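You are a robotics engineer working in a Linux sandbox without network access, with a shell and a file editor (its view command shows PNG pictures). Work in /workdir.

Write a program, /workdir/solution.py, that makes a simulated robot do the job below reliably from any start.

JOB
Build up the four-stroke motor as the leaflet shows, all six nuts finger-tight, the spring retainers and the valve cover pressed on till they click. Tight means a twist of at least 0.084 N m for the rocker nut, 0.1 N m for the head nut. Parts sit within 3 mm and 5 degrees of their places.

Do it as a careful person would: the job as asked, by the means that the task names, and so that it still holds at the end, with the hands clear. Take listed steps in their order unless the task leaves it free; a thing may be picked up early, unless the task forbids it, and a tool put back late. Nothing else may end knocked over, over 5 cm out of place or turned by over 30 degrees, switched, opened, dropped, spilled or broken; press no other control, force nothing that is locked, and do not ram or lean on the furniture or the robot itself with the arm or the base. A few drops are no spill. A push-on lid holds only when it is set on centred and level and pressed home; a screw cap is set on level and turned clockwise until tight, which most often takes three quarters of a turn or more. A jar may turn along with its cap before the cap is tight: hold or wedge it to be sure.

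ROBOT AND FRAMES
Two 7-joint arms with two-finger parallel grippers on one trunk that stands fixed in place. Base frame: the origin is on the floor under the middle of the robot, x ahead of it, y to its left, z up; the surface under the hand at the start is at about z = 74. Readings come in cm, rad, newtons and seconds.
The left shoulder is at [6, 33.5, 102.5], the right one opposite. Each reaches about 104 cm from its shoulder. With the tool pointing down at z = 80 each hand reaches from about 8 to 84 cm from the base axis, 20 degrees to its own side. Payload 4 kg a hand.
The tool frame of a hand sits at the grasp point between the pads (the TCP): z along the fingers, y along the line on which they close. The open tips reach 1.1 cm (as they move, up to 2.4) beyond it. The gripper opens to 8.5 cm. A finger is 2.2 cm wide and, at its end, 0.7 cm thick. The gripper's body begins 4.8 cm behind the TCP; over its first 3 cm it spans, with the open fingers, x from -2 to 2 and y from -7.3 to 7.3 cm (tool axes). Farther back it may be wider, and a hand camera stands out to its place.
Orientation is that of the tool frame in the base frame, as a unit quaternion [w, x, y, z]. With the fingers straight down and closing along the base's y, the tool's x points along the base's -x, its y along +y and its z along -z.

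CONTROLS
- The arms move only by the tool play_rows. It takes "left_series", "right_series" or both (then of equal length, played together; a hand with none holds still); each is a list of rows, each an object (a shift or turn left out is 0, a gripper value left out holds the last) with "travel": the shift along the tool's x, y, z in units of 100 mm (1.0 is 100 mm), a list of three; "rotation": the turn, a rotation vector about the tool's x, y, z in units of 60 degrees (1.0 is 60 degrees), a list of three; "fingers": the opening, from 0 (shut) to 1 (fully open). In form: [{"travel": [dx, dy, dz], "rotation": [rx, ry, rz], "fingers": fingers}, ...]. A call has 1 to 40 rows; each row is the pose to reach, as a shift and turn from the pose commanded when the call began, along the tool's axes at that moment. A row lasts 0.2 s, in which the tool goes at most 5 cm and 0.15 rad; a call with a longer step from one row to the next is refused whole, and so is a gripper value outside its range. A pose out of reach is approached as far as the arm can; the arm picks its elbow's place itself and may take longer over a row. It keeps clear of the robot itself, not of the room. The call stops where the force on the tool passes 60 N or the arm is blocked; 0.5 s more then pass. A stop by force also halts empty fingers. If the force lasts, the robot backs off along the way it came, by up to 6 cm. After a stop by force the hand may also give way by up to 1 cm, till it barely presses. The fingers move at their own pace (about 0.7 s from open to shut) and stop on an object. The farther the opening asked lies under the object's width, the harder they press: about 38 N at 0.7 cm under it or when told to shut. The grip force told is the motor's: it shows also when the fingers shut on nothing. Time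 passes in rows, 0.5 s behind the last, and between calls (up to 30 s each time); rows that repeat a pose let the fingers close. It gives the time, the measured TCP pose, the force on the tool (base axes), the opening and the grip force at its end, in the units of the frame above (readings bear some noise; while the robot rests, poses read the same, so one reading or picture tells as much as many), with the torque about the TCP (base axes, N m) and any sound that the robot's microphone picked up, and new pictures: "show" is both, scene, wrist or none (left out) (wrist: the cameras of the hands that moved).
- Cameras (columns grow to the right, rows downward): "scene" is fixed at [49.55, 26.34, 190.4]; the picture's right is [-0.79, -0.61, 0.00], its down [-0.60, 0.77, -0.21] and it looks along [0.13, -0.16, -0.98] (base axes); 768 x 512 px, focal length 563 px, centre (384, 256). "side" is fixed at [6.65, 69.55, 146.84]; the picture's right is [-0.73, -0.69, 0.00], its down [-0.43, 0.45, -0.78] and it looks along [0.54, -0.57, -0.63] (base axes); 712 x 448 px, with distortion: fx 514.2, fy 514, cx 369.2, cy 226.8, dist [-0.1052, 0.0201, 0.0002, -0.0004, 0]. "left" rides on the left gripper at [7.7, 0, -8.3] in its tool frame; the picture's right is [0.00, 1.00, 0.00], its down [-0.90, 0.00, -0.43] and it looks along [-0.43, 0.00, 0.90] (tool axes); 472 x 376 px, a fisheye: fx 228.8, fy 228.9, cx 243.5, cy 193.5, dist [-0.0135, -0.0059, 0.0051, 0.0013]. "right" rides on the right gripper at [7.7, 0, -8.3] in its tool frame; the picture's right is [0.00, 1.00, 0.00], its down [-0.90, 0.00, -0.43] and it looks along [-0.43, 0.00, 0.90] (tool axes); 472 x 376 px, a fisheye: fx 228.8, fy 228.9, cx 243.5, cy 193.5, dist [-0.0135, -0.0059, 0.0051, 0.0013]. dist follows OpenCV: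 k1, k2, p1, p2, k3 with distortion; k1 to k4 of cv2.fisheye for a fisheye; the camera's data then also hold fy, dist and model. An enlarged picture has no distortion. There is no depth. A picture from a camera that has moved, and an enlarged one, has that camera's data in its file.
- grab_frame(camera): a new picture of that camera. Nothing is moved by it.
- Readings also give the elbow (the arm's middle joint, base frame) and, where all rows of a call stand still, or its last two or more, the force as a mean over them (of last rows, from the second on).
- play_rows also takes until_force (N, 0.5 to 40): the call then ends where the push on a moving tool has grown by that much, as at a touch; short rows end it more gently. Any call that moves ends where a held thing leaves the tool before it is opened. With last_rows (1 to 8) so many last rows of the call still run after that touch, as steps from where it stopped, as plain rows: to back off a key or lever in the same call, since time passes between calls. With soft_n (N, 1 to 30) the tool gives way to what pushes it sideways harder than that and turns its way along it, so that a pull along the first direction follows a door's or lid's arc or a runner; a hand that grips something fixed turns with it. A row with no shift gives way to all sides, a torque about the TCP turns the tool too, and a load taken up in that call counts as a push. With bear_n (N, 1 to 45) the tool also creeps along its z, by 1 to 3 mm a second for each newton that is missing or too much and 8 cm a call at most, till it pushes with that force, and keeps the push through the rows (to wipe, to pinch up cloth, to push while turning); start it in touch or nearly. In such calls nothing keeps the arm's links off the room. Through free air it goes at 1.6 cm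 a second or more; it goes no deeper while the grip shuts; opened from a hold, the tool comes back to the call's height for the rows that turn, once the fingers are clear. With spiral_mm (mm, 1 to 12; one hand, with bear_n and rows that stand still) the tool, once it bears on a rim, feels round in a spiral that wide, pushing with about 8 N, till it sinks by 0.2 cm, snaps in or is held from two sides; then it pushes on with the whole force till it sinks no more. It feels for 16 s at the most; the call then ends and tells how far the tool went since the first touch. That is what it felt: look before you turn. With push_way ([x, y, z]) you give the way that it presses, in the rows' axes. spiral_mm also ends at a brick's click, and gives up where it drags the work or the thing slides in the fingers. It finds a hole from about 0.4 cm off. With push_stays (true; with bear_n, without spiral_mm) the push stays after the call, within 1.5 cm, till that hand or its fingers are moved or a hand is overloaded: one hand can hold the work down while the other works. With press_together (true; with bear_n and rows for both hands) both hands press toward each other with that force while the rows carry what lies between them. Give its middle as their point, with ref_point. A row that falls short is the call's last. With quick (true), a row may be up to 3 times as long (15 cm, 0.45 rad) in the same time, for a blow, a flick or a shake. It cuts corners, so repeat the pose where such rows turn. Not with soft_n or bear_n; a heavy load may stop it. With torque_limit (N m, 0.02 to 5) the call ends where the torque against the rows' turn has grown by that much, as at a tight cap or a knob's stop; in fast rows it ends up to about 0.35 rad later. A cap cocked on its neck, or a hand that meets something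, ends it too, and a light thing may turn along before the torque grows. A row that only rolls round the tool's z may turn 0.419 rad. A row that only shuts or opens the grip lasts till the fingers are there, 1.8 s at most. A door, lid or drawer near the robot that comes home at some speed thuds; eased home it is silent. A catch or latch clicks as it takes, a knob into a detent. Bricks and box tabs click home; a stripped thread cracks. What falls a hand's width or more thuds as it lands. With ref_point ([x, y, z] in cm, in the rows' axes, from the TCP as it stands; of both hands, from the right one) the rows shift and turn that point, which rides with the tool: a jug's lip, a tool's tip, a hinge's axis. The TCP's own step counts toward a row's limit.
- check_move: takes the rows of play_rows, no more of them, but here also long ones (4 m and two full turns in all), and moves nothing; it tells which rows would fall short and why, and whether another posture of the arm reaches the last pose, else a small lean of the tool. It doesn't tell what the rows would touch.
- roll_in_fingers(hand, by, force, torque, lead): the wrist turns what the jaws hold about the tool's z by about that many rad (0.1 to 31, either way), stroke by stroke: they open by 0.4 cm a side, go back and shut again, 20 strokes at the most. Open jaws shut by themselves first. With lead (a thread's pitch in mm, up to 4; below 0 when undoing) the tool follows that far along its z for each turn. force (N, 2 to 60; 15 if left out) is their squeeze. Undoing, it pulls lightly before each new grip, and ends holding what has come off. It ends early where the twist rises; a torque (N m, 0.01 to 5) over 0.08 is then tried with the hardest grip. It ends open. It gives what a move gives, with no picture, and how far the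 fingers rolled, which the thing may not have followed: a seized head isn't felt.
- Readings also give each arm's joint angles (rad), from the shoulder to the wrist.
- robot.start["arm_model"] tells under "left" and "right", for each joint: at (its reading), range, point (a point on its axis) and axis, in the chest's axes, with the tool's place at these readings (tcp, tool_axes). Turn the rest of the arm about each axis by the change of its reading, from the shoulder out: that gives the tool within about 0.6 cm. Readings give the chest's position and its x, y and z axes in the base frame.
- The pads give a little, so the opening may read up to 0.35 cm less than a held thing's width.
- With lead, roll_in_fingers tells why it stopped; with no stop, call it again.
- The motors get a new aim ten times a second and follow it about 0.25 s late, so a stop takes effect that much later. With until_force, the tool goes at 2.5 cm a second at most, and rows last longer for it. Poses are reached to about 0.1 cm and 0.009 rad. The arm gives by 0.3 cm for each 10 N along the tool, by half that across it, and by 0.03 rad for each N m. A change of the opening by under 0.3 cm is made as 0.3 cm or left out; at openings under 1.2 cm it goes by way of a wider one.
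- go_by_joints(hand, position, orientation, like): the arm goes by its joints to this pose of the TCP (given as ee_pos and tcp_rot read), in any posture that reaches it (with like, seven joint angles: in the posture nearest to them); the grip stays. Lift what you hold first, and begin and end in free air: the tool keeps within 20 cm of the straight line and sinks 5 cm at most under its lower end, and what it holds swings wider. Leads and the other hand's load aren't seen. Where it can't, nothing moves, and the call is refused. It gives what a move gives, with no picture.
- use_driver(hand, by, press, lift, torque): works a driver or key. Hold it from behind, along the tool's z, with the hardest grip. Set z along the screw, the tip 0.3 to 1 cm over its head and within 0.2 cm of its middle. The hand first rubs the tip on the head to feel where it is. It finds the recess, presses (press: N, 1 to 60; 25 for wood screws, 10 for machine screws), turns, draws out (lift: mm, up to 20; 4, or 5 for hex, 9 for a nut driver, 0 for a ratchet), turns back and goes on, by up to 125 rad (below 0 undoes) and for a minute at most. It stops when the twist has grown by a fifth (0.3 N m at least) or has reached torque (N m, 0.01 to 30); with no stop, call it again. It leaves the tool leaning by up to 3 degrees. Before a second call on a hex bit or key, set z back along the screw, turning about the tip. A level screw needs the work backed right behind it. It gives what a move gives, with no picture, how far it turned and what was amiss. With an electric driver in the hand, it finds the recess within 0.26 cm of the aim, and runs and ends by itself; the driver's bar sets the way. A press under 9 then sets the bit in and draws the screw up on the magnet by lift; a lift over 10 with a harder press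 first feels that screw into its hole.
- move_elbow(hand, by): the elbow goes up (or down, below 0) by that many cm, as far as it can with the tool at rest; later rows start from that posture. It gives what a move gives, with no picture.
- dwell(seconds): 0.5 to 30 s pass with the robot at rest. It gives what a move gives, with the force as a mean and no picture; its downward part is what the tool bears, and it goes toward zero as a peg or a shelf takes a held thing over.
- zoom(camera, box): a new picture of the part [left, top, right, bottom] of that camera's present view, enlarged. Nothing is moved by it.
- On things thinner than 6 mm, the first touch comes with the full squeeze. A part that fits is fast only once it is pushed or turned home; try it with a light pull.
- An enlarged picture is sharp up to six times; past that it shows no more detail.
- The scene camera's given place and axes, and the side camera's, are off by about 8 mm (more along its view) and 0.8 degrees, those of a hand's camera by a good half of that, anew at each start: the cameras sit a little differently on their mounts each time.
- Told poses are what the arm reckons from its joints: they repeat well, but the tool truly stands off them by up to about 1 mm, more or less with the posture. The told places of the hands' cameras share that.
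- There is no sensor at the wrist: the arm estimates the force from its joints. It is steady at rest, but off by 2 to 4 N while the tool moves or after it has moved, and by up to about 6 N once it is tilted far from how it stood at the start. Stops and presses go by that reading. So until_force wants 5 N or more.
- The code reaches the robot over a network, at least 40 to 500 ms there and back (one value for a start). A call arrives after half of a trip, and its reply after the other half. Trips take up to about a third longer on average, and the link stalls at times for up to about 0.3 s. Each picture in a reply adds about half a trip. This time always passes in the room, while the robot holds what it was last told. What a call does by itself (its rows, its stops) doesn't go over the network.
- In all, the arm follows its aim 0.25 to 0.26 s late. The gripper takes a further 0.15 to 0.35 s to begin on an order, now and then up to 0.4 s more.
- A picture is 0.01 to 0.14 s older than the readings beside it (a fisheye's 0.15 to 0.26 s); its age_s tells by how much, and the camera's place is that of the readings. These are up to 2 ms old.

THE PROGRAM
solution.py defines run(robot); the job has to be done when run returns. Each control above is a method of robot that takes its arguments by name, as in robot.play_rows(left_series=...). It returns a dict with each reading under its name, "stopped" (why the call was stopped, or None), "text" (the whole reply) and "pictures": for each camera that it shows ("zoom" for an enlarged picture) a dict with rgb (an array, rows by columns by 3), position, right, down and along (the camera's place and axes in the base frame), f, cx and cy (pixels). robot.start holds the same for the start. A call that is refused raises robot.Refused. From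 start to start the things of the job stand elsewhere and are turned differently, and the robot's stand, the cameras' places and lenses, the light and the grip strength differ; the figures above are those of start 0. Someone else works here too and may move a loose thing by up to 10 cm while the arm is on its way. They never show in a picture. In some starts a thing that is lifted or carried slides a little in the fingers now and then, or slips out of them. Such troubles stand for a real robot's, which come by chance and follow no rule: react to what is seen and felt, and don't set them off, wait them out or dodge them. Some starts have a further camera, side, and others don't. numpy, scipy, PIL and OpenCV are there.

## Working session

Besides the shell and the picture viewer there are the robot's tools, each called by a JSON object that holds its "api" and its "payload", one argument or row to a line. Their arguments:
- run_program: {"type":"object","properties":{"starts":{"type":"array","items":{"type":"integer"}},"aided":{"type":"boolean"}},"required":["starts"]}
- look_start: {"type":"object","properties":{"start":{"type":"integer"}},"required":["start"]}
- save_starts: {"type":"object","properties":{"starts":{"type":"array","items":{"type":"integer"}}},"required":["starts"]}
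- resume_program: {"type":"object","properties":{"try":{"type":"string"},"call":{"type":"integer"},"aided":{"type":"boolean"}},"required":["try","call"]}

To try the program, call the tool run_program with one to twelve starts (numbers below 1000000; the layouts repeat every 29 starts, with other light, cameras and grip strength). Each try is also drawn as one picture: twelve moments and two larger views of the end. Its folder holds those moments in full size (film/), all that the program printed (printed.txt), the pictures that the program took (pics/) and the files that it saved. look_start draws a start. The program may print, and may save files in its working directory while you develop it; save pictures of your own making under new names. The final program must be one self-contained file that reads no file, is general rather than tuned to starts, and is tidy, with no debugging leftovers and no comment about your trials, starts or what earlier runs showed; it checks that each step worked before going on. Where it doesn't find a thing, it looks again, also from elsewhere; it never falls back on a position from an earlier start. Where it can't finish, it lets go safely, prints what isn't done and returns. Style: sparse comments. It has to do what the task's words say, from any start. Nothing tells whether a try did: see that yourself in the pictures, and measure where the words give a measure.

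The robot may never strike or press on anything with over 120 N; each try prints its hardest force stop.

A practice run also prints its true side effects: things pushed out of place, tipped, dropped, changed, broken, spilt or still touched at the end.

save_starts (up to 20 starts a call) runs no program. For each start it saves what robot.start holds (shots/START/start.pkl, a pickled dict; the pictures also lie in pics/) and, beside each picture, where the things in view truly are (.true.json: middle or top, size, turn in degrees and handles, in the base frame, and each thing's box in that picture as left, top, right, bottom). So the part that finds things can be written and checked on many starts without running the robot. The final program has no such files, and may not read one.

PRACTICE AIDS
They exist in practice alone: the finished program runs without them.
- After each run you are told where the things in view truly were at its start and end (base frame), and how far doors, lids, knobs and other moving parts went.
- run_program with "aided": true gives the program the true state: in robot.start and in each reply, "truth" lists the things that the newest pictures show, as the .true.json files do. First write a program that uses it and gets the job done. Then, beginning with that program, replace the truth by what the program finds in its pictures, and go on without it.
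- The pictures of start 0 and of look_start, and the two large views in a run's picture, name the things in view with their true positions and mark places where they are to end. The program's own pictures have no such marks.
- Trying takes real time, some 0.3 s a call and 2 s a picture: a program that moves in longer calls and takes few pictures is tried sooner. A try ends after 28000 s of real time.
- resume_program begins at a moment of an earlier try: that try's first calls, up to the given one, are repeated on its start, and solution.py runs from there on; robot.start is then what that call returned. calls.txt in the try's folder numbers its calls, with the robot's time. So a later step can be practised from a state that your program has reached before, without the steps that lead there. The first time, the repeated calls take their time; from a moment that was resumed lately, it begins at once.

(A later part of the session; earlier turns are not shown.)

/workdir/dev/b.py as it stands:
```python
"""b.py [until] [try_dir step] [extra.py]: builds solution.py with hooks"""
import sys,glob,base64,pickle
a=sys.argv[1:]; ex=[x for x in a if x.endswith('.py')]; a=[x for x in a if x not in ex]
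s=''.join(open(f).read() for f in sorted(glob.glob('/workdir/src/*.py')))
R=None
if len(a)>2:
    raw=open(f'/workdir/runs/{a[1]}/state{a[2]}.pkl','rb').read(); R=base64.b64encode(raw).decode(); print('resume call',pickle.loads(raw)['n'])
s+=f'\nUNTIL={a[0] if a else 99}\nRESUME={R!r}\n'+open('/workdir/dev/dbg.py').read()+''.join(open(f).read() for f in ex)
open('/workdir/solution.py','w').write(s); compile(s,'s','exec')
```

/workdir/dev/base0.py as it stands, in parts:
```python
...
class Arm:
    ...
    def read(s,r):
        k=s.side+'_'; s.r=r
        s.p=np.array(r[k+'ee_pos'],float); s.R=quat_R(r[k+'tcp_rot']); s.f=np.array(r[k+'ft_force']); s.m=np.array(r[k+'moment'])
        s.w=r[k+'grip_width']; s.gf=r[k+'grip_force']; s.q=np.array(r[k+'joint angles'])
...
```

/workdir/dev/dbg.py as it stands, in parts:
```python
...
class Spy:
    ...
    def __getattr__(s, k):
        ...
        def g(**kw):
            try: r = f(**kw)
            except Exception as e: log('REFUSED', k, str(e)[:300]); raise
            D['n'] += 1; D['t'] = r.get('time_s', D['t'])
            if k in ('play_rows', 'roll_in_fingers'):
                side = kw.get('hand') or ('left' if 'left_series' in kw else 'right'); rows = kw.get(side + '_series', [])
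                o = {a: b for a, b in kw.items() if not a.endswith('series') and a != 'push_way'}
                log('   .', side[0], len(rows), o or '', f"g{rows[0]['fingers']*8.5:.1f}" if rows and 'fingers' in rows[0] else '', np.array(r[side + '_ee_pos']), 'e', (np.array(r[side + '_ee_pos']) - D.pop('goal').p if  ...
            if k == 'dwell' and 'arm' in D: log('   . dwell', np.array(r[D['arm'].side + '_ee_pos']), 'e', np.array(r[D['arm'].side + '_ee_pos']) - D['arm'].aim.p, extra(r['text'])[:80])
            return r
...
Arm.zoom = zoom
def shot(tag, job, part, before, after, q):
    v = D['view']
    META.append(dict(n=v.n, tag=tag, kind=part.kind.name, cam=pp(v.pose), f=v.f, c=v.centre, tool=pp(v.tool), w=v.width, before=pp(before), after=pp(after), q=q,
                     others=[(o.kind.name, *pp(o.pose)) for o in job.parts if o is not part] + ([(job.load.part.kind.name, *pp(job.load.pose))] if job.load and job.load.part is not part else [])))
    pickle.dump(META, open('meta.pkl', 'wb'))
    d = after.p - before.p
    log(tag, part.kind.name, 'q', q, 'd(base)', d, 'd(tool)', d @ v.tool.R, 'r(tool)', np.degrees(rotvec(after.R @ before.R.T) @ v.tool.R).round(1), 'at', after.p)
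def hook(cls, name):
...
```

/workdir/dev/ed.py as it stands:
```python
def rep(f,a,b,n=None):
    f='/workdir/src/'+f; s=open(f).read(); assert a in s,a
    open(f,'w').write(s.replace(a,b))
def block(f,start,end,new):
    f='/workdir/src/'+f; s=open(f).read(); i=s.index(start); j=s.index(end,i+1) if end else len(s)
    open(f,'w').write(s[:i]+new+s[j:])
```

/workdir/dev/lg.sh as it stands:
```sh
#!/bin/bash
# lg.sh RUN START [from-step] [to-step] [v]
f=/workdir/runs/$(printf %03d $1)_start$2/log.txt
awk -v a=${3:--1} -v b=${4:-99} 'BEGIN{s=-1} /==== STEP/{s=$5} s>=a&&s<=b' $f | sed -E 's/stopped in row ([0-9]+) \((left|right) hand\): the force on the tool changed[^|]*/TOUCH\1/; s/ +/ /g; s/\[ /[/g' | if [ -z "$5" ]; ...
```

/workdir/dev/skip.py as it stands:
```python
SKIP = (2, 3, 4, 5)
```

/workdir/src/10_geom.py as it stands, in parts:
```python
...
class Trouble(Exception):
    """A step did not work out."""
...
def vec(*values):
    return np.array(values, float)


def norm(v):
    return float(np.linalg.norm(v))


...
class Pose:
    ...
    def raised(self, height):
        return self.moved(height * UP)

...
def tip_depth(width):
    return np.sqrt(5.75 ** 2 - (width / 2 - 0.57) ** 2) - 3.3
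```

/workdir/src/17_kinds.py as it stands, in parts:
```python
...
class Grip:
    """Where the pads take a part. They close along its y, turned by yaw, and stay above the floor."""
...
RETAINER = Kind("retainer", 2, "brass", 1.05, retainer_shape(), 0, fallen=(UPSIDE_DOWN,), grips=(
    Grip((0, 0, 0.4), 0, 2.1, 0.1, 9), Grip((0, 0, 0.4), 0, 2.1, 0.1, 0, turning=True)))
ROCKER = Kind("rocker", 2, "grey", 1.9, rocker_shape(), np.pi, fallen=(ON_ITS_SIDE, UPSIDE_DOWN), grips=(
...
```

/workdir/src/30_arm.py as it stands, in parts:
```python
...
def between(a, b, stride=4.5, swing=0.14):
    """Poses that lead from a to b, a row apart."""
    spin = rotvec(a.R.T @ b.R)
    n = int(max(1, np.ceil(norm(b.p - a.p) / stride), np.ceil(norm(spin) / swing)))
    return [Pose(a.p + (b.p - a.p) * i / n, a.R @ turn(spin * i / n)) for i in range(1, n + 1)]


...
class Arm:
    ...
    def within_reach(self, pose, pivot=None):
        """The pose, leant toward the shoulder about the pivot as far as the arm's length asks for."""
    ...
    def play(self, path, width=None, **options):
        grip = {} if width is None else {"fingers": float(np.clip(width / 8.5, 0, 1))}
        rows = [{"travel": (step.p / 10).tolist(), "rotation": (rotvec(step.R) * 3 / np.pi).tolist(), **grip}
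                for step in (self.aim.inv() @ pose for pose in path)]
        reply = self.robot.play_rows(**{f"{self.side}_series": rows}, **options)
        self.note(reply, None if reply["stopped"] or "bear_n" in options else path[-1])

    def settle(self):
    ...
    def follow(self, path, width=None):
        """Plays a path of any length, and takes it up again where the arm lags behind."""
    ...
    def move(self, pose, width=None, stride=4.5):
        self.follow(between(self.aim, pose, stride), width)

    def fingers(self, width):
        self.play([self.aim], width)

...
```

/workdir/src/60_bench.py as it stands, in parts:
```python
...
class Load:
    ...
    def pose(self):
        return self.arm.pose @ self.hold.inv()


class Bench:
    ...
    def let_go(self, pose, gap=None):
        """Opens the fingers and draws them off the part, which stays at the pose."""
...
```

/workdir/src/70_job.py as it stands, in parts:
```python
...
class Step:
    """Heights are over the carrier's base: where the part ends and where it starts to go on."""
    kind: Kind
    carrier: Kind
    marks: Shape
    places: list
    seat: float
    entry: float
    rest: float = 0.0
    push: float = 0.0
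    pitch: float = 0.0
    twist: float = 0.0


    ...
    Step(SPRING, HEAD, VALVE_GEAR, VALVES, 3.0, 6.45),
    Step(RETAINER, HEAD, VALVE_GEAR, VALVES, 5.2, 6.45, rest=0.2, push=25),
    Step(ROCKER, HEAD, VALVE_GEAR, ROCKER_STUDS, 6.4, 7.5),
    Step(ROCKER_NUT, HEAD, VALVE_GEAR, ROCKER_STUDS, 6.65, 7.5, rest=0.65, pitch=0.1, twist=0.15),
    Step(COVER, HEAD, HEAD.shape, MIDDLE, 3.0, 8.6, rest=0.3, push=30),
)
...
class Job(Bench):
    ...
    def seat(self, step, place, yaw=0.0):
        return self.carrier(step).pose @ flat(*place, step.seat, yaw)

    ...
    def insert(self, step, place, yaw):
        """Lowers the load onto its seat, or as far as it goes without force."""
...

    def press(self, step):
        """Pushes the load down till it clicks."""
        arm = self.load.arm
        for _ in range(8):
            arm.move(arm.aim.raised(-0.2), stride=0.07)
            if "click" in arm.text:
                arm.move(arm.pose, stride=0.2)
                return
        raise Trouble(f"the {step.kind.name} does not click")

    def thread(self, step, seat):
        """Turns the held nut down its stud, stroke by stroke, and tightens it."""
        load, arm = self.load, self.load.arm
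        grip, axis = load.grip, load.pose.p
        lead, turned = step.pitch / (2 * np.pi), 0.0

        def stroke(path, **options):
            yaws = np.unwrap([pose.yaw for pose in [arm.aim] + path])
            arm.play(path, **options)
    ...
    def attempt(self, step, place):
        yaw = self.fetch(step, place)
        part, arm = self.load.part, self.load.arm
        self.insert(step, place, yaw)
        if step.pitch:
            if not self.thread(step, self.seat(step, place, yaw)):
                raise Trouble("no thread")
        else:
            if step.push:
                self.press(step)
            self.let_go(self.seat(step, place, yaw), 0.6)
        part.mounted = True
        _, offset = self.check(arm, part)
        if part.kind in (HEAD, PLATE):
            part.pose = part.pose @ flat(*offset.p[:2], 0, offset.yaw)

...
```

```bash
cd /workdir; W=260 dev/lg.sh 24 12 11 12 v | tail -42; echo ------; W=260 dev/lg.sh 24 15 7 9 v | tail -32
```

```text
[313 526s] ==== STEP 11 retainer (-1.9, -2.6) real 948
[313 526s] PLAN retainer [60.73 -13.51 74.38] q0.86 right final cost 2.0 grip 0 slant 0 0 roll 0.1 0.4 0.7s
[314 531s] . l 18 [40.03 45.94 105.92] e [0.03 -0.06 -0.08] F [-0.7 -1.1 -0.6] M-0.13 w 2.65 0.0 q7 0.4 
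[315 533s] . dwell [40.02 45.96 105.92] e [0.02 -0.04 -0.08] 
[316 537s] . r 19 g3.1 [60.4 -13.8 78.5] e [-0.33 -0.29 -0.53] F [0.3 0.5 0. ] M-0.11 w 3.08 0.1 q7 -0.2 
[317 539s] . dwell [60.41 -13.78 78.57] e [-0.32 -0.27 -0.46] 
[318 540s] . dwell [60.41 -13.78 78.56] e [-0.32 -0.27 -0.47] 
[319 540s] locate retainer q 0.74 d(base) [0.03 0.01 0. ] d(tool) [0.04 0. -0. ] r(tool) [-0. -0. 0.] at [60.77 -13.5 74. ]
[320 542s] . r 4 [60.75 -13.49 78.25] e [-0.02 0.01 -0.03] F [-1.1 0. 2. ] M0.03 w 3.08 0.1 q7 -0.2 
[321 544s] . r 6 {'until_force': 8} [60.7 -13.49 76.55] e [-0.07 0.01 0.02] F [-2.2 -0.5 1.2] M0.02 w 3.08 0.0 q7 -0.2 
[322 546s] . r 1 g1.3 [60.7 -13.48 76.56] e [-0.07 0.02 0.03] F [-2.3 -0.5 1.3] M0.02 w 2.04 37.8 q7 -0.2 
[323 548s] . r 4 [60.7 -13.5 78.1] e [-0.07 0. 0.07] F [-1.3 0.3 -1.8] M-0.09 w 2.04 37.9 q7 -0.2 
[324 551s] . r 13 [59.37 9.01 93.39] e [-0.02 0.21 -0.22] F [-0.8 -0.6 0.2] M-0.03 w 1.96 36.2 q7 -0.4 
[325 553s] . dwell [59.37 8.98 93.39] e [-0.02 0.18 -0.22] 
[326 553s] sight head q 0.69 d(base) [-0.17 0.08 -0. ] d(tool) [-0.14 -0.12 0. ] r(tool) [-0. 0. -0.] at [61.89 7.02 83.4 ]
[327 553s] gauge retainer q 0.77 d(base) [-0.01 0.01 0.01] d(tool) [-0. -0.01 -0.01] r(tool) [0.1 -0.2 0. ] at [59.4 8.98 90.84]
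[328 556s] . r 5 [59.21 8.92 92.94] e [-0.01 0.05 -0.01] F [-1.7 -2.6 1.2] M0.13 w 1.96 36.1 q7 -0.4 
[329 558s] . r 5 [59.26 8.81 92.64] e [0.03 -0.01 -0.01] F [0.4 -0.1 1.9] M0.00 w 1.96 36.1 q7 -0.4 
[330 560s] . r 8 {'until_force': 6} [59.21 8.85 91.81] e [-0.02 0.03 0.01] F [-1.6 0.8 2.2] M0.09 w 1.96 36.6 q7 -0.4 
[331 562s] . r 6 {'until_force': 6} [59.21 8.87 91.43] e [-0.02 0.05 0.23] F [-2.3 -0.4 2.6] M0.09 w 1.96 35.9 q7 -0.4 
[332 563s] . r 4 [59.21 8.88 91.42] e [-0.02 0.06 0.42] F [-2.8 -0.9 5. ] M0.08 w 1.96 36.1 q7 -0.4 
[333 565s] . r 4 [59.21 8.88 91.42] e [-0.02 0.06 0.62] F [-2.8 0.5 6.7] M0.06 w 1.96 36.3 q7 -0.4 
[334 567s] . r 4 [59.21 8.88 91.41] e [-0.02 0.06 0.81] F [-3.6 -0.1 9.2] M0.06 w 1.96 36.2 q7 -0.4 
[335 568s] . r 4 [59.2 8.88 91.41] e [-0.03 0.06 1.01] F [-4.4 -0.8 11.7] M0.07 w 1.96 36.5 q7 -0.4 
[336 570s] . r 4 [59.21 8.88 91.39] e [-0.02 0.06 1.19] F [-5.1 -1.4 14. ] M0.05 w 1.96 36.1 q7 -0.4 
[337 571s] . r 4 [59.19 8.85 91.26] e [-0.04 0.03 1.26] F [-5. -0.3 16. ] M0.12 w 1.92 36.4 q7 -0.4 heard: snap
[338 573s] . r 4 [59.2 8.85 91.25] e [-0.03 0.03 1.45] F [-6.2 -0.5 17.7] M0.14 w 1.92 36.4 q7 -0.4 
[339 574s] . r 4 [59.2 8.87 91.16] e [-0.03 0.05 1.56] F [-5. -0.5 19. ] M0.21 w 1.92 36.3 q7 -0.4 
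[340 576s] . r 4 [59.23 8.89 91.11] e [0. 0.07 1.51] F [-12.1 -4.8 36.8] M0.11 w 1.92 36.4 q7 -0.4 
[341 578s] . r 4 [59.3 8.93 91.11] e [0.07 0.11 1.51] F [-4.2 0.1 3.7] M-0.02 w 1.92 35.8 q7 -0.4 stopped in row 4 (right hand): the arm was blocked (hand on something outside); RESYNC
[341 578s] Traceback (most recent call last):
 File "solution.py", line 1653, in run
 try: _run(Spy(robot))
 ~~~~^^^^^^^^^^^^
 File "solution.py", line 1558, in run
 job.mount(step, place)
 ~~~~~~~~~^^^^^^^^^^^^^
 File "solution.py", line 1606, in <lambda>
 old = getattr(cls, name); setattr(cls, name, lambda s, *a, **k: f(old, s, *a, **k))
 ~^^^^^^^^^^^^^^^^^
 File "solution.py", line 1640, in _
------
[197 233s] ==== STEP 7 push rod (-1.9, 2.6) real 370
[197 233s] PLAN push rod [72.32 -17.74 80.15] q0.68 right final cost 5.5 grip 0 slant 25 25 roll -1.0 0.7 0.8s
[198 239s] . l 19 [40. 45.99 106.08] e [0. -0.01 0.08] F [0.7 -0.3 0.8] M0.01 w 0.99 0.0 q7 0.3 
[199 240s] . dwell [40.01 45.98 106.07] e [0.01 -0.02 0.07] 
[200 244s] . r 18 g2.2 [71.11 -18.82 89.55] e [-0.06 0.06 -0.01] F [0.2 -0.1 -0.3] M0.04 w 2.24 0.0 q7 0.6 
[201 245s] . dwell [71.11 -18.82 89.56] e [-0.06 0.06 -0. ] 
[202 245s] locate push rod q 0.37 d(base) [-0.33 -0.2 -0. ] d(tool) [-0.34 -0.09 -0.16] r(tool) [-0. -0.3 -0. ] at [71.99 -17.94 74.6 ]
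[203 247s] . r 4 [71.13 -18.74 88.63] e [-0.05 0. -0.09] F [0.9 0. -1. ] M0.14 w 2.24 0.2 q7 0.6 
[204 249s] . r 7 {'until_force': 8} [71.79 -18.17 86.86] e [0.02 -0.02 -0.04] F [0.3 -0.9 0.9] M0.12 w 2.24 0.0 q7 0.6 
[205 250s] . r 1 g0.0 [71.78 -18.19 86.84] e [0.01 -0.04 -0.06] F [1.4 -1.1 0.6] M0.14 w 0.55 40.8 q7 0.6 
[206 252s] . r 8 [71.72 -18.16 90.92] e [-0.05 -0.01 0.02] F [0.1 1.5 -1.6] M-0.04 w 0.55 40.6 q7 0.6 
[207 258s] . r 23 [64.21 18.71 101.4 ] e [-0.01 -0.06 -0.09] F [0. -0.2 0.3] M0.10 w 0.55 40.9 q7 -0.6 
[208 259s] . dwell [64.19 18.71 101.46] e [-0.03 -0.06 -0.03] 
[209 260s] . dwell [64.19 18.71 101.46] e [-0.03 -0.06 -0.03] 
[210 260s] sight guide plate q 0.86 d(base) [-0.06 -0.02 0. ] d(tool) [-0.06 0.01 -0.03] r(tool) [0.1 -0. -0.1] at [61.92 16.96 87.8 ]
[211 260s] gauge push rod q 0.48 d(base) [1.29 0.51 0.45] d(tool) [1.44 -0.17 0.17] r(tool) [0.7 7.9 0.3] at [65.83 19.36 89.67]
[212 262s] . r 5 [64.24 18.68 101.18] e [-0.18 -0.13 0.66] F [2.4 0.7 -0.3] M0.05 w 0.55 40.6 q7 -0.5 right hand out of reach, approached as far as the arm can: row 1 (row 1: joint 4 at its end (1 is at the shoulder); short by 0.3 cm and 0.07 rad)
[213 263s] . r 5 [64.22 18.63 101.09] e [-0.2 -0.18 0.57] F [2.6 1. -0.9] M0.12 w 0.55 41.3 q7 -0.5 right hand out of reach, approached as far as the arm can: row 1 (row 1: joint 4 at its end (1 is at the shoulder); short by 0.4 cm and 0.07 rad)
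[214 264s] . r 5 [64.13 18.63 100.97] e [-0.29 -0.18 0.45] F [1.9 0.4 -0.1] M0.06 w 0.55 41.0 q7 -0.5 right hand out of reach, approached as far as the arm can: row 1 (row 1: joint 4 at its end (1 is at the shoulder); short by 0.4 cm and 0.07 rad)
[214 264s] Traceback (most recent call last):
 File "solution.py", line 1653, in run
 try: _run(Spy(robot))
 ~~~~^^^^^^^^^^^^
 File "solution.py", line 1558, in run
 job.mount(step, place)
 ~~~~~~~~~^^^^^^^^^^^^^
 File "solution.py", line 1606, in <lambda>
 old = getattr(cls, name); setattr(cls, name, lambda s, *a, **k: f(old, s, *a, **k))
 ~^^^^^^^^^^^^^^^^^
 File "solution.py", line 1640, in _
```

```bash
cd /workdir; ls runs/024_start12 runs/024_start12/film; cat runs/024_start12/printed.txt | cut -c1-600 | head -30; W=260 dev/lg.sh 24 12 9 10 v | tail -32
```

```text
runs/024_start12:
calls.txt
film
film.png
log.txt
meta.pkl
pics
printed.txt
solution.py
state0.pkl
state1.pkl
state10.pkl
state11.pkl
state6.pkl
state7.pkl
state8.pkl
state9.pkl
survey132.pkl

runs/024_start12/film:
00_0s.png
01_25s.png
02_50s.png
03_73s.png
04_96s.png
05_119s.png
06_190s.png
07_239s.png
08_298s.png
09_389s.png
10_482s.png
11_578s.png
EXC Trouble('the right arm did not get through')
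[283 474s] . l 7 {'until_force': 8} [70.44 13.69 77.89] e [-0.08 -0.05 -0.07] F [-1.8 0. 1.2] M0.11 w 3.0 0.1 q7 1.7 
[284 476s] . l 1 g1.7 [70.53 13.83 77.96] e [0.01 0.09 0. ] F [-1.3 -0.7 1.4] M0.03 w 2.04 18.1 q7 1.7 
[285 477s] . l 4 [70.5 13.74 79.52] e [-0.02 -0. 0.06] F [-1.8 -2.1 -0.7] M0.00 w 2.04 17.7 q7 1.7 
[286 482s] . l 17 [44.09 12.62 79.9 ] e [-0.04 0.14 -0.06] F [-0.7 -2. 0.9] M-0.02 w 2.04 17.9 q7 1.6 
[287 483s] . dwell [44.13 12.63 79.93] e [0. 0.15 -0.03] 
[288 483s] gauge spring q 0.92 d(base) [0.03 -0.01 -0.06] d(tool) [-0.03 -0.03 0.06] r(tool) [0.1 -0.6 0.1] at [44.04 12.12 75.91]
[289 485s] . l 2 [44.1 12.44 78.74] e [-0.02 -0.09 0.02] F [-2.5 -1.3 1.5] M0.10 w 2.04 18.0 q7 1.6 
[290 487s] . l 6 {'until_force': 6} [44.12 12.44 77.99] e [-0. -0.09 0.07] F [-1.8 -1.5 2.2] M0.04 w 2.04 18.0 q7 1.6 
[291 488s] . l 1 g3.0 [44.12 12.46 77.87] e [-0. -0.07 -0.05] F [-1.8 -1.4 1.3] M0.02 w 3.04 0.1 q7 1.6 
[292 490s] . l 6 [44.5 13.87 80.54] e [-0.01 -0.09 0.02] F [-2.2 -1.8 0.9] M-0.22 w 3.04 0.0 q7 1.6 
[293 492s] . dwell [44.48 13.87 80.51] e [-0.03 -0.09 -0.01] 
[293 492s] PLAN spring [44. 12. 75.2] q0.94 left final cost 1.3 grip 0 slant 6 6 roll -0.4 -1.0 0.6s
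[294 497s] . l 18 g3.0 [43.85 11.91 80.33] e [-0.02 -0.09 -0.01] F [-0.2 -0.7 -0.1] M-0.08 w 3.04 0.1 q7 -0.3 
[295 498s] . dwell [43.85 11.92 80.33] e [-0.02 -0.08 -0.01] 
[296 498s] locate spring q 0.89 d(base) [0.01 -0.08 -0. ] d(tool) [0.01 0.08 0. ] r(tool) [0. -0. -0.] at [44.01 11.92 74. ]
[297 500s] . l 4 [43.8 11.86 79.57] e [-0. -0.06 -0.01] F [-0.7 -1.5 -0.4] M-0.04 w 3.04 0.1 q7 -0.3 
[298 502s] . l 6 {'until_force': 8} [43.64 11.9 77.82] e [0.02 -0.02 -0.01] F [-0.6 -1.3 0.2] M-0.01 w 3.04 0.0 q7 -0.3 
[299 503s] . l 1 g1.7 [43.62 11.87 77.83] e [0. -0.05 -0. ] F [-1. -1.1 -0.6] M-0.09 w 2.04 18.1 q7 -0.3 
[300 505s] . l 4 [43.64 11.84 79.36] e [0.02 -0.08 0.03] F [-1. 0. -0.5] M-0.14 w 2.04 18.2 q7 -0.3 
[301 508s] . l 12 [59.11 4.72 94.93] e [-0.02 -0.1 0.05] F [-0.2 -0.4 0.7] M-0.17 w 2.04 17.5 q7 -0.9 
[302 510s] . dwell [59.1 4.73 94.94] e [-0.03 -0.09 0.06] 
[303 510s] sight head q 0.67 d(base) [0.01 -0.01 0. ] d(tool) [0. 0.01 -0. ] r(tool) [0. -0. 0.2] at [62.05 6.94 83.4 ]
[304 510s] gauge spring q 0.84 d(base) [-0.01 -0.01 -0.06] d(tool) [-0. 0. 0.06] r(tool) [0.3 0. -0. ] at [59.42 4.9 91.05]
[305 513s] . l 5 [59.07 4.75 94.32] e [-0.06 -0.1 0.03] F [-0.1 -0.3 0.2] M-0.08 w 2.04 18.1 q7 -0.9 
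[306 514s] . l 5 [59.15 4.86 94.05] e [-0.04 -0.09 0.06] F [-0.7 -0.4 0.6] M0.01 w 2.04 18.3 q7 -0.9 
[307 517s] . l 8 {'until_force': 6} [59.15 4.84 93.18] e [-0.04 -0.11 0.04] F [0.1 -1.1 0.5] M0.09 w 2.04 18.0 q7 -0.8 
[308 519s] . l 8 {'until_force': 6} [59.1 4.87 90.81] e [-0.09 -0.08 -0.03] F [-1. -1.4 0.9] M0.05 w 2.04 17.9 q7 -0.8 
[309 521s] . l 6 {'until_force': 6} [59.12 4.88 90.18] e [-0.07 -0.07 0.01] F [-1.1 -0.7 0.9] M0.04 w 2.04 18.1 q7 -0.8 
[310 522s] . l 1 g2.6 [59.13 4.88 90.18] e [-0.06 -0.07 0.01] F [-1.1 -0.6 0.8] M0.04 w 2.65 0.1 q7 -0.8 
[311 524s] . l 5 [59.35 4.9 92.85] e [-0. -0.1 0.06] F [0.4 -2.2 -1.6] M-0.33 w 2.65 0.1 q7 -0.8 
[312 526s] . dwell [59.33 4.89 92.82] e [-0.02 -0.11 0.03] 
[313 526s] check spring q 0.87 d(base) [-0.01 -0.01 -0.11] d(tool) [-0. 0. 0.11] r(tool) [0. 0. -0.] at [59.46 5.01 86.29]
```

```bash
cd /workdir; cat dev/mv.py; python dev/mv.py 24 15 'push rod' 3 480; python - <<E
import json
d=json.load(open('shots/12/pics/000_scene.true.json'))
print(type(d)); print(json.dumps(d)[:1500])
E
```

```text
"""mv.py RUN START 'tags or call numbers' [cols] [size] [raw]"""
from ov import *
from PIL import Image
KN={k.name:k for k in LARGE+SMALL+(ROD,)}
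def rd(run,s): return f'/workdir/runs/{run:03d}_start{s}'
def metas(run,s):
    M=pickle.load(open(rd(run,s)+'/meta.pkl','rb')); Z=sorted(glob.glob(rd(run,s)+'/pics/*_zoom.png'),key=lambda f:int(f.split('/')[-1].split('_')[0]))
    calls=[int(l.split()[0]) for l in open(rd(run,s)+'/calls.txt') if l.rstrip().endswith('zoom')][-len(Z):]; F=dict(zip(calls,Z))
    for m in M: m['file']=F.get(m['n'])
    return M
def mview(m): return View(np.array(Image.open(m['file']).convert('RGB')),Pose(*m['cam']),m['f'],m['c'],Pose(*m['tool']),m['w'])
def mscreens(m,v): return [(KN[a].shape,Pose(p,R)) for a,p,R in m['others'] if norm(p-m['after'][0])<25]+[v.hand]
def overlay(m,pose=None,raw=False,k=1):
    v=mview(m); return draw(v,[] if raw else [(KN[m['kind']].shape,pose or Pose(*m['after']),mscreens(m,v))],k=k)
def pick(run,s,what):
    M=metas(run,s); return [m for w in what.split(',') for m in M if str(m['n'])==w or w==m['tag'] or w==m['tag']+':'+m['kind'] or w==m['kind']]
if __name__=='__main__':
    a=sys.argv; M=[dict(m,s=s) for s in a[2].split(',') for m in pick(int(a[1]),s,a[3])]
    mont([overlay(m,raw=len(a)>6) for m in M],'v/a.png',int(a[4]) if len(a)>4 else 3,[f"{m['s']}:{m['n']} {m['tag']} {m['kind']} {m['q']}" for m in M],int(a[5]) if len(a)>5 else 520)
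def surveys(run,s,k=0):
    f=sorted(glob.glob(rd(run,s)+'/survey*.pkl'),key=lambda f:int(f.split('survey')[-1][:-4]))[k]
    return [unpack(dict(d,rgb=cv2.imdecode(d['rgb'],1))) for d in pickle.load(open(f,'rb'))]
def crops(V,xy,half=9,n=4,mask=None,items=()):
    c=np.array([*xy,76.]); o=[]
    for v in sorted(V,key=lambda v:np.abs(v.pixel(c)/v.rgb.shape[0]-.5).max())[:n]:
        im=draw(v,items,k=1,gamma=1) if not mask else np.uint8(v.rgb*(.35+.65*v.colours[mask][...,None]))
        u=v.pixel(c).astype(int); h=int(half*v.scale(c)); o.append(np.pad(im,((2*h,2*h),(2*h,2*h),(0,0)))[u[1]+h:u[1]+3*h,u[0]+h:u[0]+3*h])
    return o
<class 'dict'>
{"time_s": 0.0, "things": [{"name": "head gasket", "centre": [70.9, 28.8, 75.7], "size": [12.6, 10.2, 0.2], "yaw": -91.0, "tilt": 0, "foot_top_z": [75.6, 75.8], "box": [492, 251, 586, 334]}, {"name": "cylinder head", "centre": [44.0, 23.3, 77.7], "size": [14.0, 13.8, 7.5], "yaw": -56.0, "tilt": 0, "foot_top_z": [74.0, 81.5], "box": [399, 124, 488, 216]}, {"name": "guide plate", "centre": [55.7, 41.5, 74.8], "size": [5.6, 4.3, 1.7], "yaw": 75.0, "tilt": 0, "foot_top_z": [74.0, 75.7], "box": [542, 171, 579, 199]}, {"name": "push rod", "centre": [67.8, -11.7, 80.1], "size": [0.6, 0.6, 11.1], "yaw": -100.0, "tilt": 2, "foot_top_z": [74.6, 85.7], "box": [291, 372, 300, 383]}, {"name": "blue valve spring", "centre": [63.4, 17.8, 75.2], "size": [2.0, 1.9, 2.4], "yaw": -10.0, "tilt": 0, "foot_top_z": [74.0, 76.4], "box": [450, 271, 464, 287]}, {"name": "rocker arm", "centre": [45.1, 0.6, 74.6], "size": [1.7, 6.4, 1.2], "yaw": 84.0, "tilt": 0, "foot_top_z": [74.0, 75.2], "box": [306, 208, 326, 245]}, {"name": "push rod", "centre": [66.9, -16.5, 80.1], "size": [0.6, 0.6, 11.1], "yaw": -100.0, "tilt": 2, "foot_top_z": [74.6, 85.7], "box": [256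, 380, 269, 391]}, {"name": "blue valve spring", "centre": [70.4, 13.3, 75.2], "size": [2.0, 1.9, 2.4], "yaw": -51.0, "tilt": 0, "foot_top_z": [74.0, 76.4], "box": [444, 322, 458, 337]}, {"name": "rocker arm", "centre": [52.9, -18.8, 74.6], "size": [1.7, 6.4, 1.2], "yaw": 86.0, "tilt": 0, "foot_top_z": [74.0, 75.2], "box": [214, 296, 235, 335]}, {"
```

View /workdir/v/a.png

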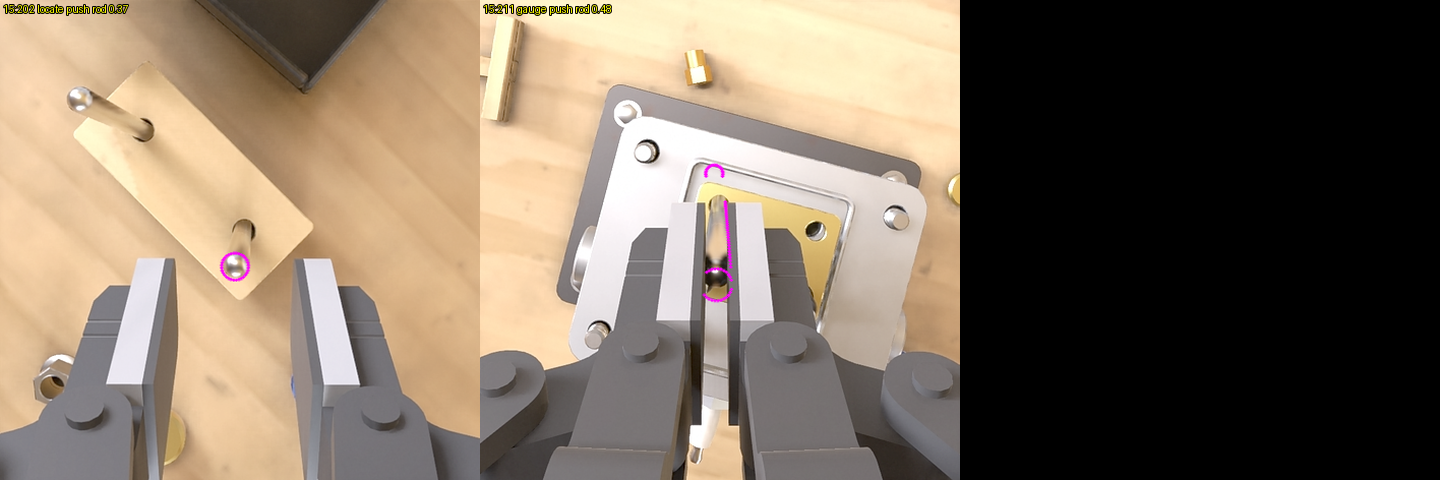

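```bash
cd /workdir
cat > /tmp/e.py <<'E'
import sys; sys.path.insert(0,'/workdir/dev')
from ed import *
block('70_job.py','    def press(self','    def thread(','''    def press(self, step):
        """Pushes the load down till it clicks."""
        arm = self.load.arm
        for force in (step.push, step.push + 8, step.push + 15):
            arm.play([arm.aim] * 10, bear_n=force, push_way=(-arm.aim.R[2]).tolist())
            if "snap" in arm.text or "click" in arm.text:
                return
        raise Trouble(f"the {step.kind.name} does not click")

''')
rep('70_job.py','rest=0.2, push=25','rest=0.25, push=22')
rep('70_job.py','rest=0.3, push=30','rest=0.3, push=25')
s=open('/workdir/dev/dbg.py').read()
s=s.replace("D['n'] += 1; D['t']","D['truth'] = r.get('truth', D.get('truth')); D['n'] += 1; D['t']")
s=s.replace("'at', after.p)","'at', after.p, tru(after(part.kind.shape.centre)))")
s=s.replace("def shot(","""def tru(c):
    T = D.get('truth'); T = T.get('things') if isinstance(T, dict) else T
    if not T: return ''
    t = min(T, key=lambda t: norm(t['centre'] - c)); return f"TRUE {t['name']} {t['centre'] - c} y{t['yaw']} t{t['tilt']} {t['foot_top_z']}"
def shot(""")
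open('/workdir/dev/dbg.py','w').write(s)
E
python /tmp/e.py; python dev/b.py 99 024_start12 11 dev/skip.py
```

```text
resume call 313
```

{"api": "resume_program", "payload": {
  "try": "024_start12",
  "call": 313,
  "aided": true
}}

```text
start 12: the program ran to its end; ended at 611 s after 45 calls; force stops 0; side effects: te spring1 is still touched; te retainer1 is still touched; picture: runs/025_start12/film.png
truly, at the start (base frame, cm): head gasket middle [70.9, 28.8, 75.7], turned -91.0 degrees; cylinder head middle [44.0, 23.3, 77.7], turned -56.0 degrees; guide plate middle [55.7, 41.5, 74.8], turned 75.0 degrees; push rod middle [67.8, -11.7, 80.1], turned -100.0 degrees; blue valve spring middle [63.4, 17.8, 75.2], turned -10.0 degrees; rocker arm middle [45.1, 0.6, 74.6], turned 84.0 degrees; push rod middle [66.9, -16.5, 80.1], turned -100.0 degrees; blue valve spring middle [70.4, 13.3, 75.2], turned -51.0 degrees; rocker arm middle [52.9, -18.8, 74.6], turned 86.0 degrees; head nut middle [52.9, -0.8, 74.8], turned -163.0 degrees; head nut middle [46.9, -13.3, 74.8], turned -31.0 degrees; head nut middle [52.1, -7.6, 74.8], turned -126.0 degrees; head nut middle [70.6, -22.9, 74.8], turned 77.0 degrees; spring retainer middle [60.9, -13.6, 74.4], turned -178.0 degrees; spring retainer middle [66.4, -24.5, 74.4], turned -89.0 degrees; rocker nut middle [68.7, -32.8, 74.6], turned -82.0 degrees
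truly, at the end (base frame, cm): head gasket middle [62.0, 7.0, 83.3], turned -90.0 degrees; cylinder head middle [60.3, 6.9, 87.1], turned -89.0 degrees; guide plate middle [63.2, 6.9, 88.6], turned -91.0 degrees; push rod middle [64.6, 5.0, 84.2], turned -134.0 degrees; blue valve spring middle [59.5, 8.7, 87.6], turned -100.0 degrees; rocker arm middle [45.1, 0.6, 74.6], turned 84.0 degrees; push rod middle [64.5, 8.8, 84.2], turned -104.0 degrees; blue valve spring middle [59.5, 4.9, 87.6], turned -21.0 degrees; rocker arm middle [52.9, -18.8, 74.6], turned 86.0 degrees; head nut middle [52.9, -0.8, 74.8], turned -163.0 degrees; head nut middle [46.9, -13.3, 74.8], turned -31.0 degrees; head nut middle [52.1, -7.6, 74.8], turned -126.0 degrees; head nut middle [70.6, -22.9, 74.8], turned 77.0 degrees; spring retainer middle [59.4, 8.8, 89.2], turned 174.0 degrees; spring retainer middle [59.5, 5.1, 89.2], turned -86.0 degrees; rocker nut middle [68.7, -32.8, 74.6], turned -82.0 degrees
EXC Trouble('the retainer does not click')
```

```bash
cd /workdir; W=300 dev/lg.sh 25 12 11 12 v | grep -v '^ ' | tail -32 | cut -c1-330
```

```text
[330 557s] . r 5 [59.19 8.9 92.87] e [-0.09 0.07 -0.01] F [-1.7 0.3 1.7] M-0.04 w 2.04 38.3 q7 -0.4 
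[331 559s] . r 5 [59.27 8.85 92.55] e [-0.1 0.08 -0.03] F [-2.6 -0.5 2. ] M0.13 w 2.04 38.1 q7 -0.4 
[332 561s] . r 8 {'until_force': 6} [59.26 8.84 91.73] e [-0.11 0.07 -0. ] F [1.3 0.3 -0.2] M0.12 w 1.96 36.1 q7 -0.4 
[333 563s] . r 5 {'until_force': 6} [59.27 8.86 91.42] e [-0.1 0.09 0.24] F [-1.3 -0.4 2.4] M0.17 w 1.96 36.1 q7 -0.4 TOUCH5
[334 564s] . r 2 {'until_force': 6} [59.28 8.87 91.42] e [-0.09 0.1 0.24] F [-1.5 -0.5 4.5] M0.18 w 1.96 36.7 q7 -0.4 
[335 567s] . r 10 {'bear_n': 22} [59.27 8.89 91.15] e [-0.1 0.12 -0.03] F [-6.4 -2.4 22. ] M-0.03 w 1.96 35.8 q7 -0.4 heard: snap
[336 569s] . r 1 g2.7 [59.26 8.88 91.13] e [-0.01 -0.01 -0.02] F [-2. 0.2 0.3] M-0.04 w 2.76 0.1 q7 -0.4 
[337 571s] . r 5 [59.26 8.79 91.81] e [0.01 -0.03 -1.77] F [0.5 0.5 0.3] M-0.14 w 2.76 0.0 q7 -0.4 
[338 572s] . r 4 [59.28 8.79 93.58] e [0.03 -0.03 -0. ] F [0.3 0.7 0.4] M-0.10 w 2.76 0.0 q7 -0.4 
[339 574s] . dwell [59.29 8.78 93.57] e [0.04 -0.04 -0.01] 
[340 574s] check retainer q 0.89 d(base) [-0.01 0.07 0.18] d(tool) [0.01 -0.07 -0.18] r(tool) [0. -0.1 -0. ] at [59.24 8.91 88.78] TRUE spring retainer [0.16 -0.11 0.05] y174.0 t0 [88.8, 89.5]
[340 574s] ==== STEP 12 retainer (1.9, -2.6) real 740
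[340 574s] PLAN retainer [66.19 -24.3 74.38] q0.77 right final cost 1.8 grip 0 slant 0 0 roll 0.2 0.6 0.4s
[341 579s] . r 16 g3.1 [66.13 -24.39 79.04] e [-0.06 -0.09 0.01] F [-1.8 0.4 0.1] M0.03 w 3.16 0.0 q7 -0.2 
[342 580s] . dwell [66.13 -24.39 79.04] e [-0.06 -0.09 0.01] 
[343 580s] locate retainer q 0.75 d(base) [0.06 -0.02 0. ] d(tool) [0.06 0.01 -0. ] r(tool) [-0. -0. -0.] at [66.25 -24.31 74. ] TRUE spring retainer [0.15 -0.19 0.02] y-89.0 t0 [74.0, 74.7]
[344 582s] . r 4 [66.14 -24.35 78.25] e [-0.11 -0.04 -0.03] F [-1.9 -0.2 2.8] M0.03 w 3.16 0.0 q7 -0.2 
[345 584s] . r 6 {'until_force': 8} [66.16 -24.34 76.52] e [-0.09 -0.03 -0.01] F [0.1 0.4 1.5] M0.05 w 3.16 0.1 q7 -0.2 
[346 586s] . r 1 g1.3 [66.15 -24.34 76.52] e [-0.1 -0.03 -0.01] F [0.1 0.4 1.6] M0.08 w 2.09 37.3 q7 -0.2 
[347 588s] . r 4 [66.15 -24.4 78.05] e [-0.1 -0.09 0.02] F [-0.2 1. -0.3] M-0.23 w 2.09 37.3 q7 -0.2 
[348 592s] . r 15 [59.18 5.09 93.58] e [-0. 0.05 0.01] F [-3.5 0. -0.8] M-0.04 w 2.09 37.2 q7 -0.6 
[349 593s] . dwell [59.21 5.05 93.57] e [0.03 0.01 0. ] 
[350 593s] sight head q 0.66 d(base) [0.03 0.06 -0. ] d(tool) [0.03 -0.06 0. ] r(tool) [-0. -0. 0.] at [61.89 7.03 83.4 ] TRUE cylinder head [0.11 -0.11 -0.05] y-90.0 t0 [83.4, 90.9]
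[351 593s] gauge retainer q 0.79 d(base) [-0.01 0.01 0.03] d(tool) [-0.01 -0.01 -0.03] r(tool) [0. -0.7 0. ] at [59.3 5.06 91.08] TRUE spring retainer [0.1 -0.06 -0.06] y-88.0 t0 [91.1, 91.8]
[352 596s] . r 5 [59.25 5.07 92.87] e [0.06 -0.02 -0.02] F [-2.2 0.6 2.7] M0.00 w 2.09 37.5 q7 -0.6 
[353 598s] . r 5 [59.21 5.06 92.61] e [0.08 -0.05 0.02] F [-0.4 -0.7 0.5] M0.01 w 2.09 37.7 q7 -0.6 
[354 600s] . r 8 {'until_force': 6} [59.19 5.09 91.73] e [0.06 -0.02 -0.01] F [-1.2 -0.7 0.8] M0.14 w 2.09 37.4 q7 -0.6 
[355 602s] . r 5 {'until_force': 6} [59.18 5.09 91.42] e [0.05 -0.02 0.23] F [-1. 0.2 4.7] M0.07 w 2.09 37.4 q7 -0.6 
[356 605s] . r 10 {'bear_n': 22} [59.25 5.13 91.15] e [0.12 0.02 -0.04] F [-6.7 -3.1 22.1] M0.02 w 2.09 36.7 q7 -0.6 
[357 608s] . r 10 {'bear_n': 30} [59.25 5.14 91.12] e [0. 0.01 -0.03] F [-8.1 -3.4 30.7] M0.00 w 2.09 37.2 q7 -0.6 
[358 610s] . r 10 {'bear_n': 37} [59.26 5.14 91.1 ] e [0.01 0. -0.02] F [-9.8 -4.4 36.7] M0.01 w 2.09 36.5 q7 -0.6 
[358 610s] Traceback (most recent call last):
```

```bash
cd /workdir; cat > /tmp/e.py <<'E'
import sys; sys.path.insert(0,'/workdir/dev')
from ed import *
block('70_job.py','    def press(self','    def thread(','''    def press(self, step, arm, part):
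        """Pushes the part down with the fingertips, one on either side of its middle, till it clicks."""
        width, height = step.astride
        R = arm.aim.R
        tips = vec(np.clip(-15 * R[2, 0], -0.65, 0.65), 0, tip_depth(width))
        tool = Pose(part.pose(vec(0, 0, height + step.rest + 0.3)) - R @ tips, R)
        arm.fingers(width)
        arm.follow(between(arm.aim, tool.raised(1.0)) + between(tool.raised(1.0), tool, 0.25))
        clicked = False
        for force in (step.push, step.push + 7, step.push + 14):
            arm.play([arm.aim] * 12, bear_n=force, push_way=(-arm.aim.R[2]).tolist())
            clicked = "snap" in arm.text or "click" in arm.text
            if clicked:
                break
        arm.move(arm.within_reach(arm.aim.raised(3.0)), stride=1.0)
        arm.settle()
        return clicked

''')
rep('70_job.py','rest=0.25, push=22','rest=0.15, push=22, astride=(0.9, 0.75)')
rep('70_job.py','VALVES, 5.2,','VALVES, 5.4,')
rep('70_job.py','rest=0.3, push=25','rest=0.3, push=25, astride=(2.6, 6.0)')
rep('70_job.py','    push: float = 0.0\n','    push: float = 0.0\n    astride: tuple = ()\n')
rep('70_job.py','''            if step.push:
                self.press(step)
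            self.let_go(self.seat(step, place, yaw), 0.6)
''','''            self.let_go(self.seat(step, place, yaw), 0.6)
            if step.push:
                self.press(step, arm, part)
''')
rep('17_kinds.py','Grip((0, 0, 0.4), 0, 2.1, 0.1, 9)','Grip((0, 0, 0.4), 0, 2.1, 0.2, 9)')
E
python /tmp/e.py; python dev/b.py 99 025_start12 12 dev/skip.py
```

```text
resume call 340
```

{"api": "resume_program", "payload": {
  "try": "025_start12",
  "call": 340,
  "aided": true
}}

```text
start 12: the program ran to its end; ended at 1177 s after 258 calls; force stops 0; side effects: none; picture: runs/026_start12/film.png
truly, at the start (base frame, cm): head gasket middle [70.9, 28.8, 75.7], turned -91.0 degrees; cylinder head middle [44.0, 23.3, 77.7], turned -56.0 degrees; guide plate middle [55.7, 41.5, 74.8], turned 75.0 degrees; push rod middle [67.8, -11.7, 80.1], turned -100.0 degrees; blue valve spring middle [63.4, 17.8, 75.2], turned -10.0 degrees; rocker arm middle [45.1, 0.6, 74.6], turned 84.0 degrees; push rod middle [66.9, -16.5, 80.1], turned -100.0 degrees; blue valve spring middle [70.4, 13.3, 75.2], turned -51.0 degrees; rocker arm middle [52.9, -18.8, 74.6], turned 86.0 degrees; head nut middle [52.9, -0.8, 74.8], turned -163.0 degrees; head nut middle [46.9, -13.3, 74.8], turned -31.0 degrees; head nut middle [52.1, -7.6, 74.8], turned -126.0 degrees; head nut middle [70.6, -22.9, 74.8], turned 77.0 degrees; spring retainer middle [60.9, -13.6, 74.4], turned -178.0 degrees; spring retainer middle [66.4, -24.5, 74.4], turned -89.0 degrees; rocker nut middle [68.7, -32.8, 74.6], turned -82.0 degrees
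truly, at the end (base frame, cm): head gasket middle [62.1, 7.0, 83.3], turned -91.0 degrees; cylinder head middle [60.3, 7.0, 87.1], turned -89.0 degrees; guide plate middle [63.2, 7.0, 88.6], turned -90.0 degrees; blue valve spring middle [59.4, 8.7, 87.6], turned -99.0 degrees; rocker arm middle [62.0, 8.8, 90.4], turned 90.0 degrees; push rod middle [64.5, 8.8, 84.2], turned -104.0 degrees; blue valve spring middle [59.5, 5.0, 87.6], turned -20.0 degrees; rocker arm middle [62.0, 5.0, 90.4], turned 89.0 degrees; head nut middle [52.9, -0.8, 74.8], turned -163.0 degrees; head nut middle [46.9, -13.3, 74.8], turned -31.0 degrees; head nut middle [52.1, -7.6, 74.8], turned -126.0 degrees; head nut middle [70.6, -22.9, 74.8], turned 77.0 degrees; spring retainer middle [59.4, 8.9, 89.2], turned 174.0 degrees; spring retainer middle [59.4, 5.1, 89.2], turned -88.0 degrees; rocker nut middle [62.0, 8.9, 91.0], turned -59.0 degrees; rocker nut middle [62.0, 5.1, 91.0], turned 38.0 degrees
EXC Trouble('the fingers missed the cover')
```

```bash
cd /workdir; W=250 dev/lg.sh 26 12 12 13 v | grep -v '^ ' | cut -c1-250 | sed -n '14,60p'
```

```text
[355 598s] . r 5 [59.22 5.09 92.97] e [0.02 -0.01 -0.02] F [1. -0.1 1.6] M0.00 w 2.09 37.9 q7 -0.6 
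[356 600s] . r 5 [59.21 5.12 92.66] e [0.04 0.01 -0.03] F [-0.5 -0.4 0.1] M0.13 w 2.09 37.3 q7 -0.6 
[357 602s] . r 8 {'until_force': 6} [59.19 5.09 91.73] e [0.02 -0.02 -0.11] F [-3.4 0.8 2.1] M0.07 w 2.09 37.5 q7 -0.6 
[358 604s] . r 3 {'until_force': 6} [59.21 5.14 91.5 ] e [0.04 0.03 -0. ] F [-2.6 0.3 2.4] M-0.06 w 2.09 37.2 q7 -0.6 
[359 605s] . r 1 g2.7 [59.21 5.14 91.5 ] e [0.04 0.03 -0. ] F [-2.7 0.3 1.8] M-0.07 w 2.67 0.0 q7 -0.6 
[360 607s] . r 5 [59.19 5.12 93.83] e [0.02 0.02 -0.06] F [-1. 1. 0.8] M0.00 w 2.67 0.0 q7 -0.6 
[361 608s] . dwell [59.18 5.11 93.81] e [0.01 0.01 -0.08] 
[362 610s] . r 1 g0.9 [59.18 5.11 93.81] e [0.01 0.01 -0.08] F [-0.9 1. 0.8] M0.01 w 0.97 0.1 q7 -0.6 
[363 612s] . r 6 [59.48 5.1 92.41] e [0.06 -0. -0.04] F [1.1 1.6 1.2] M0.03 w 0.97 0.0 q7 -0.6 
[364 615s] . r 12 {'bear_n': 22} [59.47 5.14 91.97] e [0.05 0.04 -0.48] F [-8.2 -2.9 22.4] M0.02 w 0.97 0.8 q7 -0.6 heard: snap
[365 617s] . r 4 [59.41 5.11 93.24] e [-0.06 -0.03 -1.73] F [0.2 0. -1.5] M0.00 w 0.97 0.1 q7 -0.6 
[366 618s] . r 4 [59.49 5.12 94.93] e [0.02 -0.02 -0.04] F [-2.2 -1. 1.3] M-0.14 w 0.97 0.1 q7 -0.6 
[367 620s] . dwell [59.49 5.11 94.94] e [0.02 -0.03 -0.03] 
[368 620s] check retainer q 0.88 d(base) [0.03 0.01 0.07] d(tool) [0.03 -0.01 -0.07] r(tool) [-0. -0. -0.] at [59.33 5.12 88.87] TRUE spring retainer [0.07 -0.12 -0.04] y-89.0 t0 [88.8, 89.5]
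[368 620s] ==== STEP 13 rocker (-1.9, 0.0) real 151
[368 620s] PLAN rocker [45.11 0.67 74.6 ] q0.85 left final cost 0.9 grip 0 slant 0 0 roll -0.6 -0.4 0.2s
[369 625s] . r 19 [40.1 -46.09 105.84] e [0.1 -0.09 -0.16] F [-1.2 1.1 0.3] M0.07 w 0.97 0.0 q7 0.4 
[370 626s] . dwell [40.11 -46.08 105.83] e [0.11 -0.08 -0.17] 
[371 632s] . l 21 g2.7 [45.08 0.71 79.09] e [-0.04 0.04 -0.05] F [0.5 -1.2 -0.3] M0.00 w 2.65 0.0 q7 -0.6 
[372 633s] . dwell [45.09 0.7 79.14] e [-0.03 0.03 -0. ] 
[373 633s] locate rocker q 0.85 d(base) [0.02 -0.02 -0. ] d(tool) [0.02 0.02 0. ] r(tool) [0. 0. 1.] at [45.13 0.66 74. ] TRUE rocker arm [-0.03 -0.06 -0. ] y84.0 t0 [74.0, 75.2]
[374 635s] . l 4 [45.13 0.68 78.43] e [-0. 0.02 0.04] F [0. -2. 1.7] M0.12 w 2.65 0.1 q7 -0.6 
[375 637s] . l 6 {'until_force': 8} [45.13 0.67 76.57] e [-0. 0.01 -0.07] F [-0.9 -0.7 0.1] M-0.09 w 2.65 0.0 q7 -0.6 
[376 638s] . l 1 g0.9 [45.14 0.65 76.62] e [0.01 -0.01 -0.02] F [-0.8 -0.6 0. ] M-0.08 w 1.68 25.7 q7 -0.6 
[377 640s] . l 4 [45.12 0.65 78.11] e [-0.01 -0.01 -0.03] F [0. -1. -1.6] M-0.22 w 1.68 26.2 q7 -0.6 
[378 643s] . l 12 [61.91 8.92 94.76] e [0.02 0. 0.04] F [-0.2 -0.4 -0.4] M-0.12 w 1.68 26.6 q7 -0.4 
[379 644s] . dwell [61.9 8.9 94.77] e [0.01 -0.02 0.05] 
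[380 644s] sight head q 0.7 d(base) [0.16 -0.07 0. ] d(tool) [0.16 0.07 0. ] r(tool) [-0. -0. 0.5] at [62.05 6.96 83.4 ] TRUE cylinder head [-0.05 -0.06 -0.05] y-90.0 t0 [83.4, 90.9]
[381 644s] gauge rocker q 0.83 d(base) [-0.01 0.01 -0.05] d(tool) [-0.01 -0.01 0.05] r(tool) [-0. -0.2 0.6] at [61.89 8.9 92.1 ] TRUE rocker arm [0.01 -0.01 -0. ] y90.0 t0 [92.1, 93.4]
[382 648s] . l 5 [62.06 8.83 94.09] e [-0.01 -0.01 -0.03] F [0. -1.1 0.1] M0.00 w 1.68 25.5 q7 -0.4 
[383 649s] . l 5 [62.08 8.81 93.85] e [0.01 -0.04 0.03] F [-0.3 -1. -0.2] M-0.04 w 1.68 25.9 q7 -0.4 
[384 652s] . l 8 {'until_force': 6} [62.06 8.84 93.01] e [-0.01 -0.01 0.04] F [-0.3 -0.6 -0.1] M-0.06 w 1.68 26.8 q7 -0.4 
[385 654s] . l 6 {'until_force': 6} [62.06 8.86 92.38] e [-0.01 0.01 0.1 ] F [-1.6 -0.9 2.6] M0.03 w 1.68 26.0 q7 -0.4 
[386 655s] . l 1 g2.3 [62.06 8.85 92.27] e [-0.01 -0. -0.01] F [-1.1 -0.4 0.1] M-0.01 w 2.28 0.0 q7 -0.4 
[387 657s] . l 5 [62.05 8.87 95.04] e [-0.01 0.03 0.07] F [-0.8 -0.2 0. ] M-0.28 w 2.28 0.1 q7 -0.4 
[388 658s] . dwell [62.04 8.87 95. ] e [-0.02 0.03 0.03] 
[389 658s] check rocker q 0.83 d(base) [-0.02 -0.04 -0.1 ] d(tool) [-0.02 0.04 0.1 ] r(tool) [0.1 -0.1 -0.5] at [62.04 8.81 89.7 ] TRUE rocker arm [-0.04 -0.01 0.1 ] y91.0 t0 [89.8, 91.0]
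```

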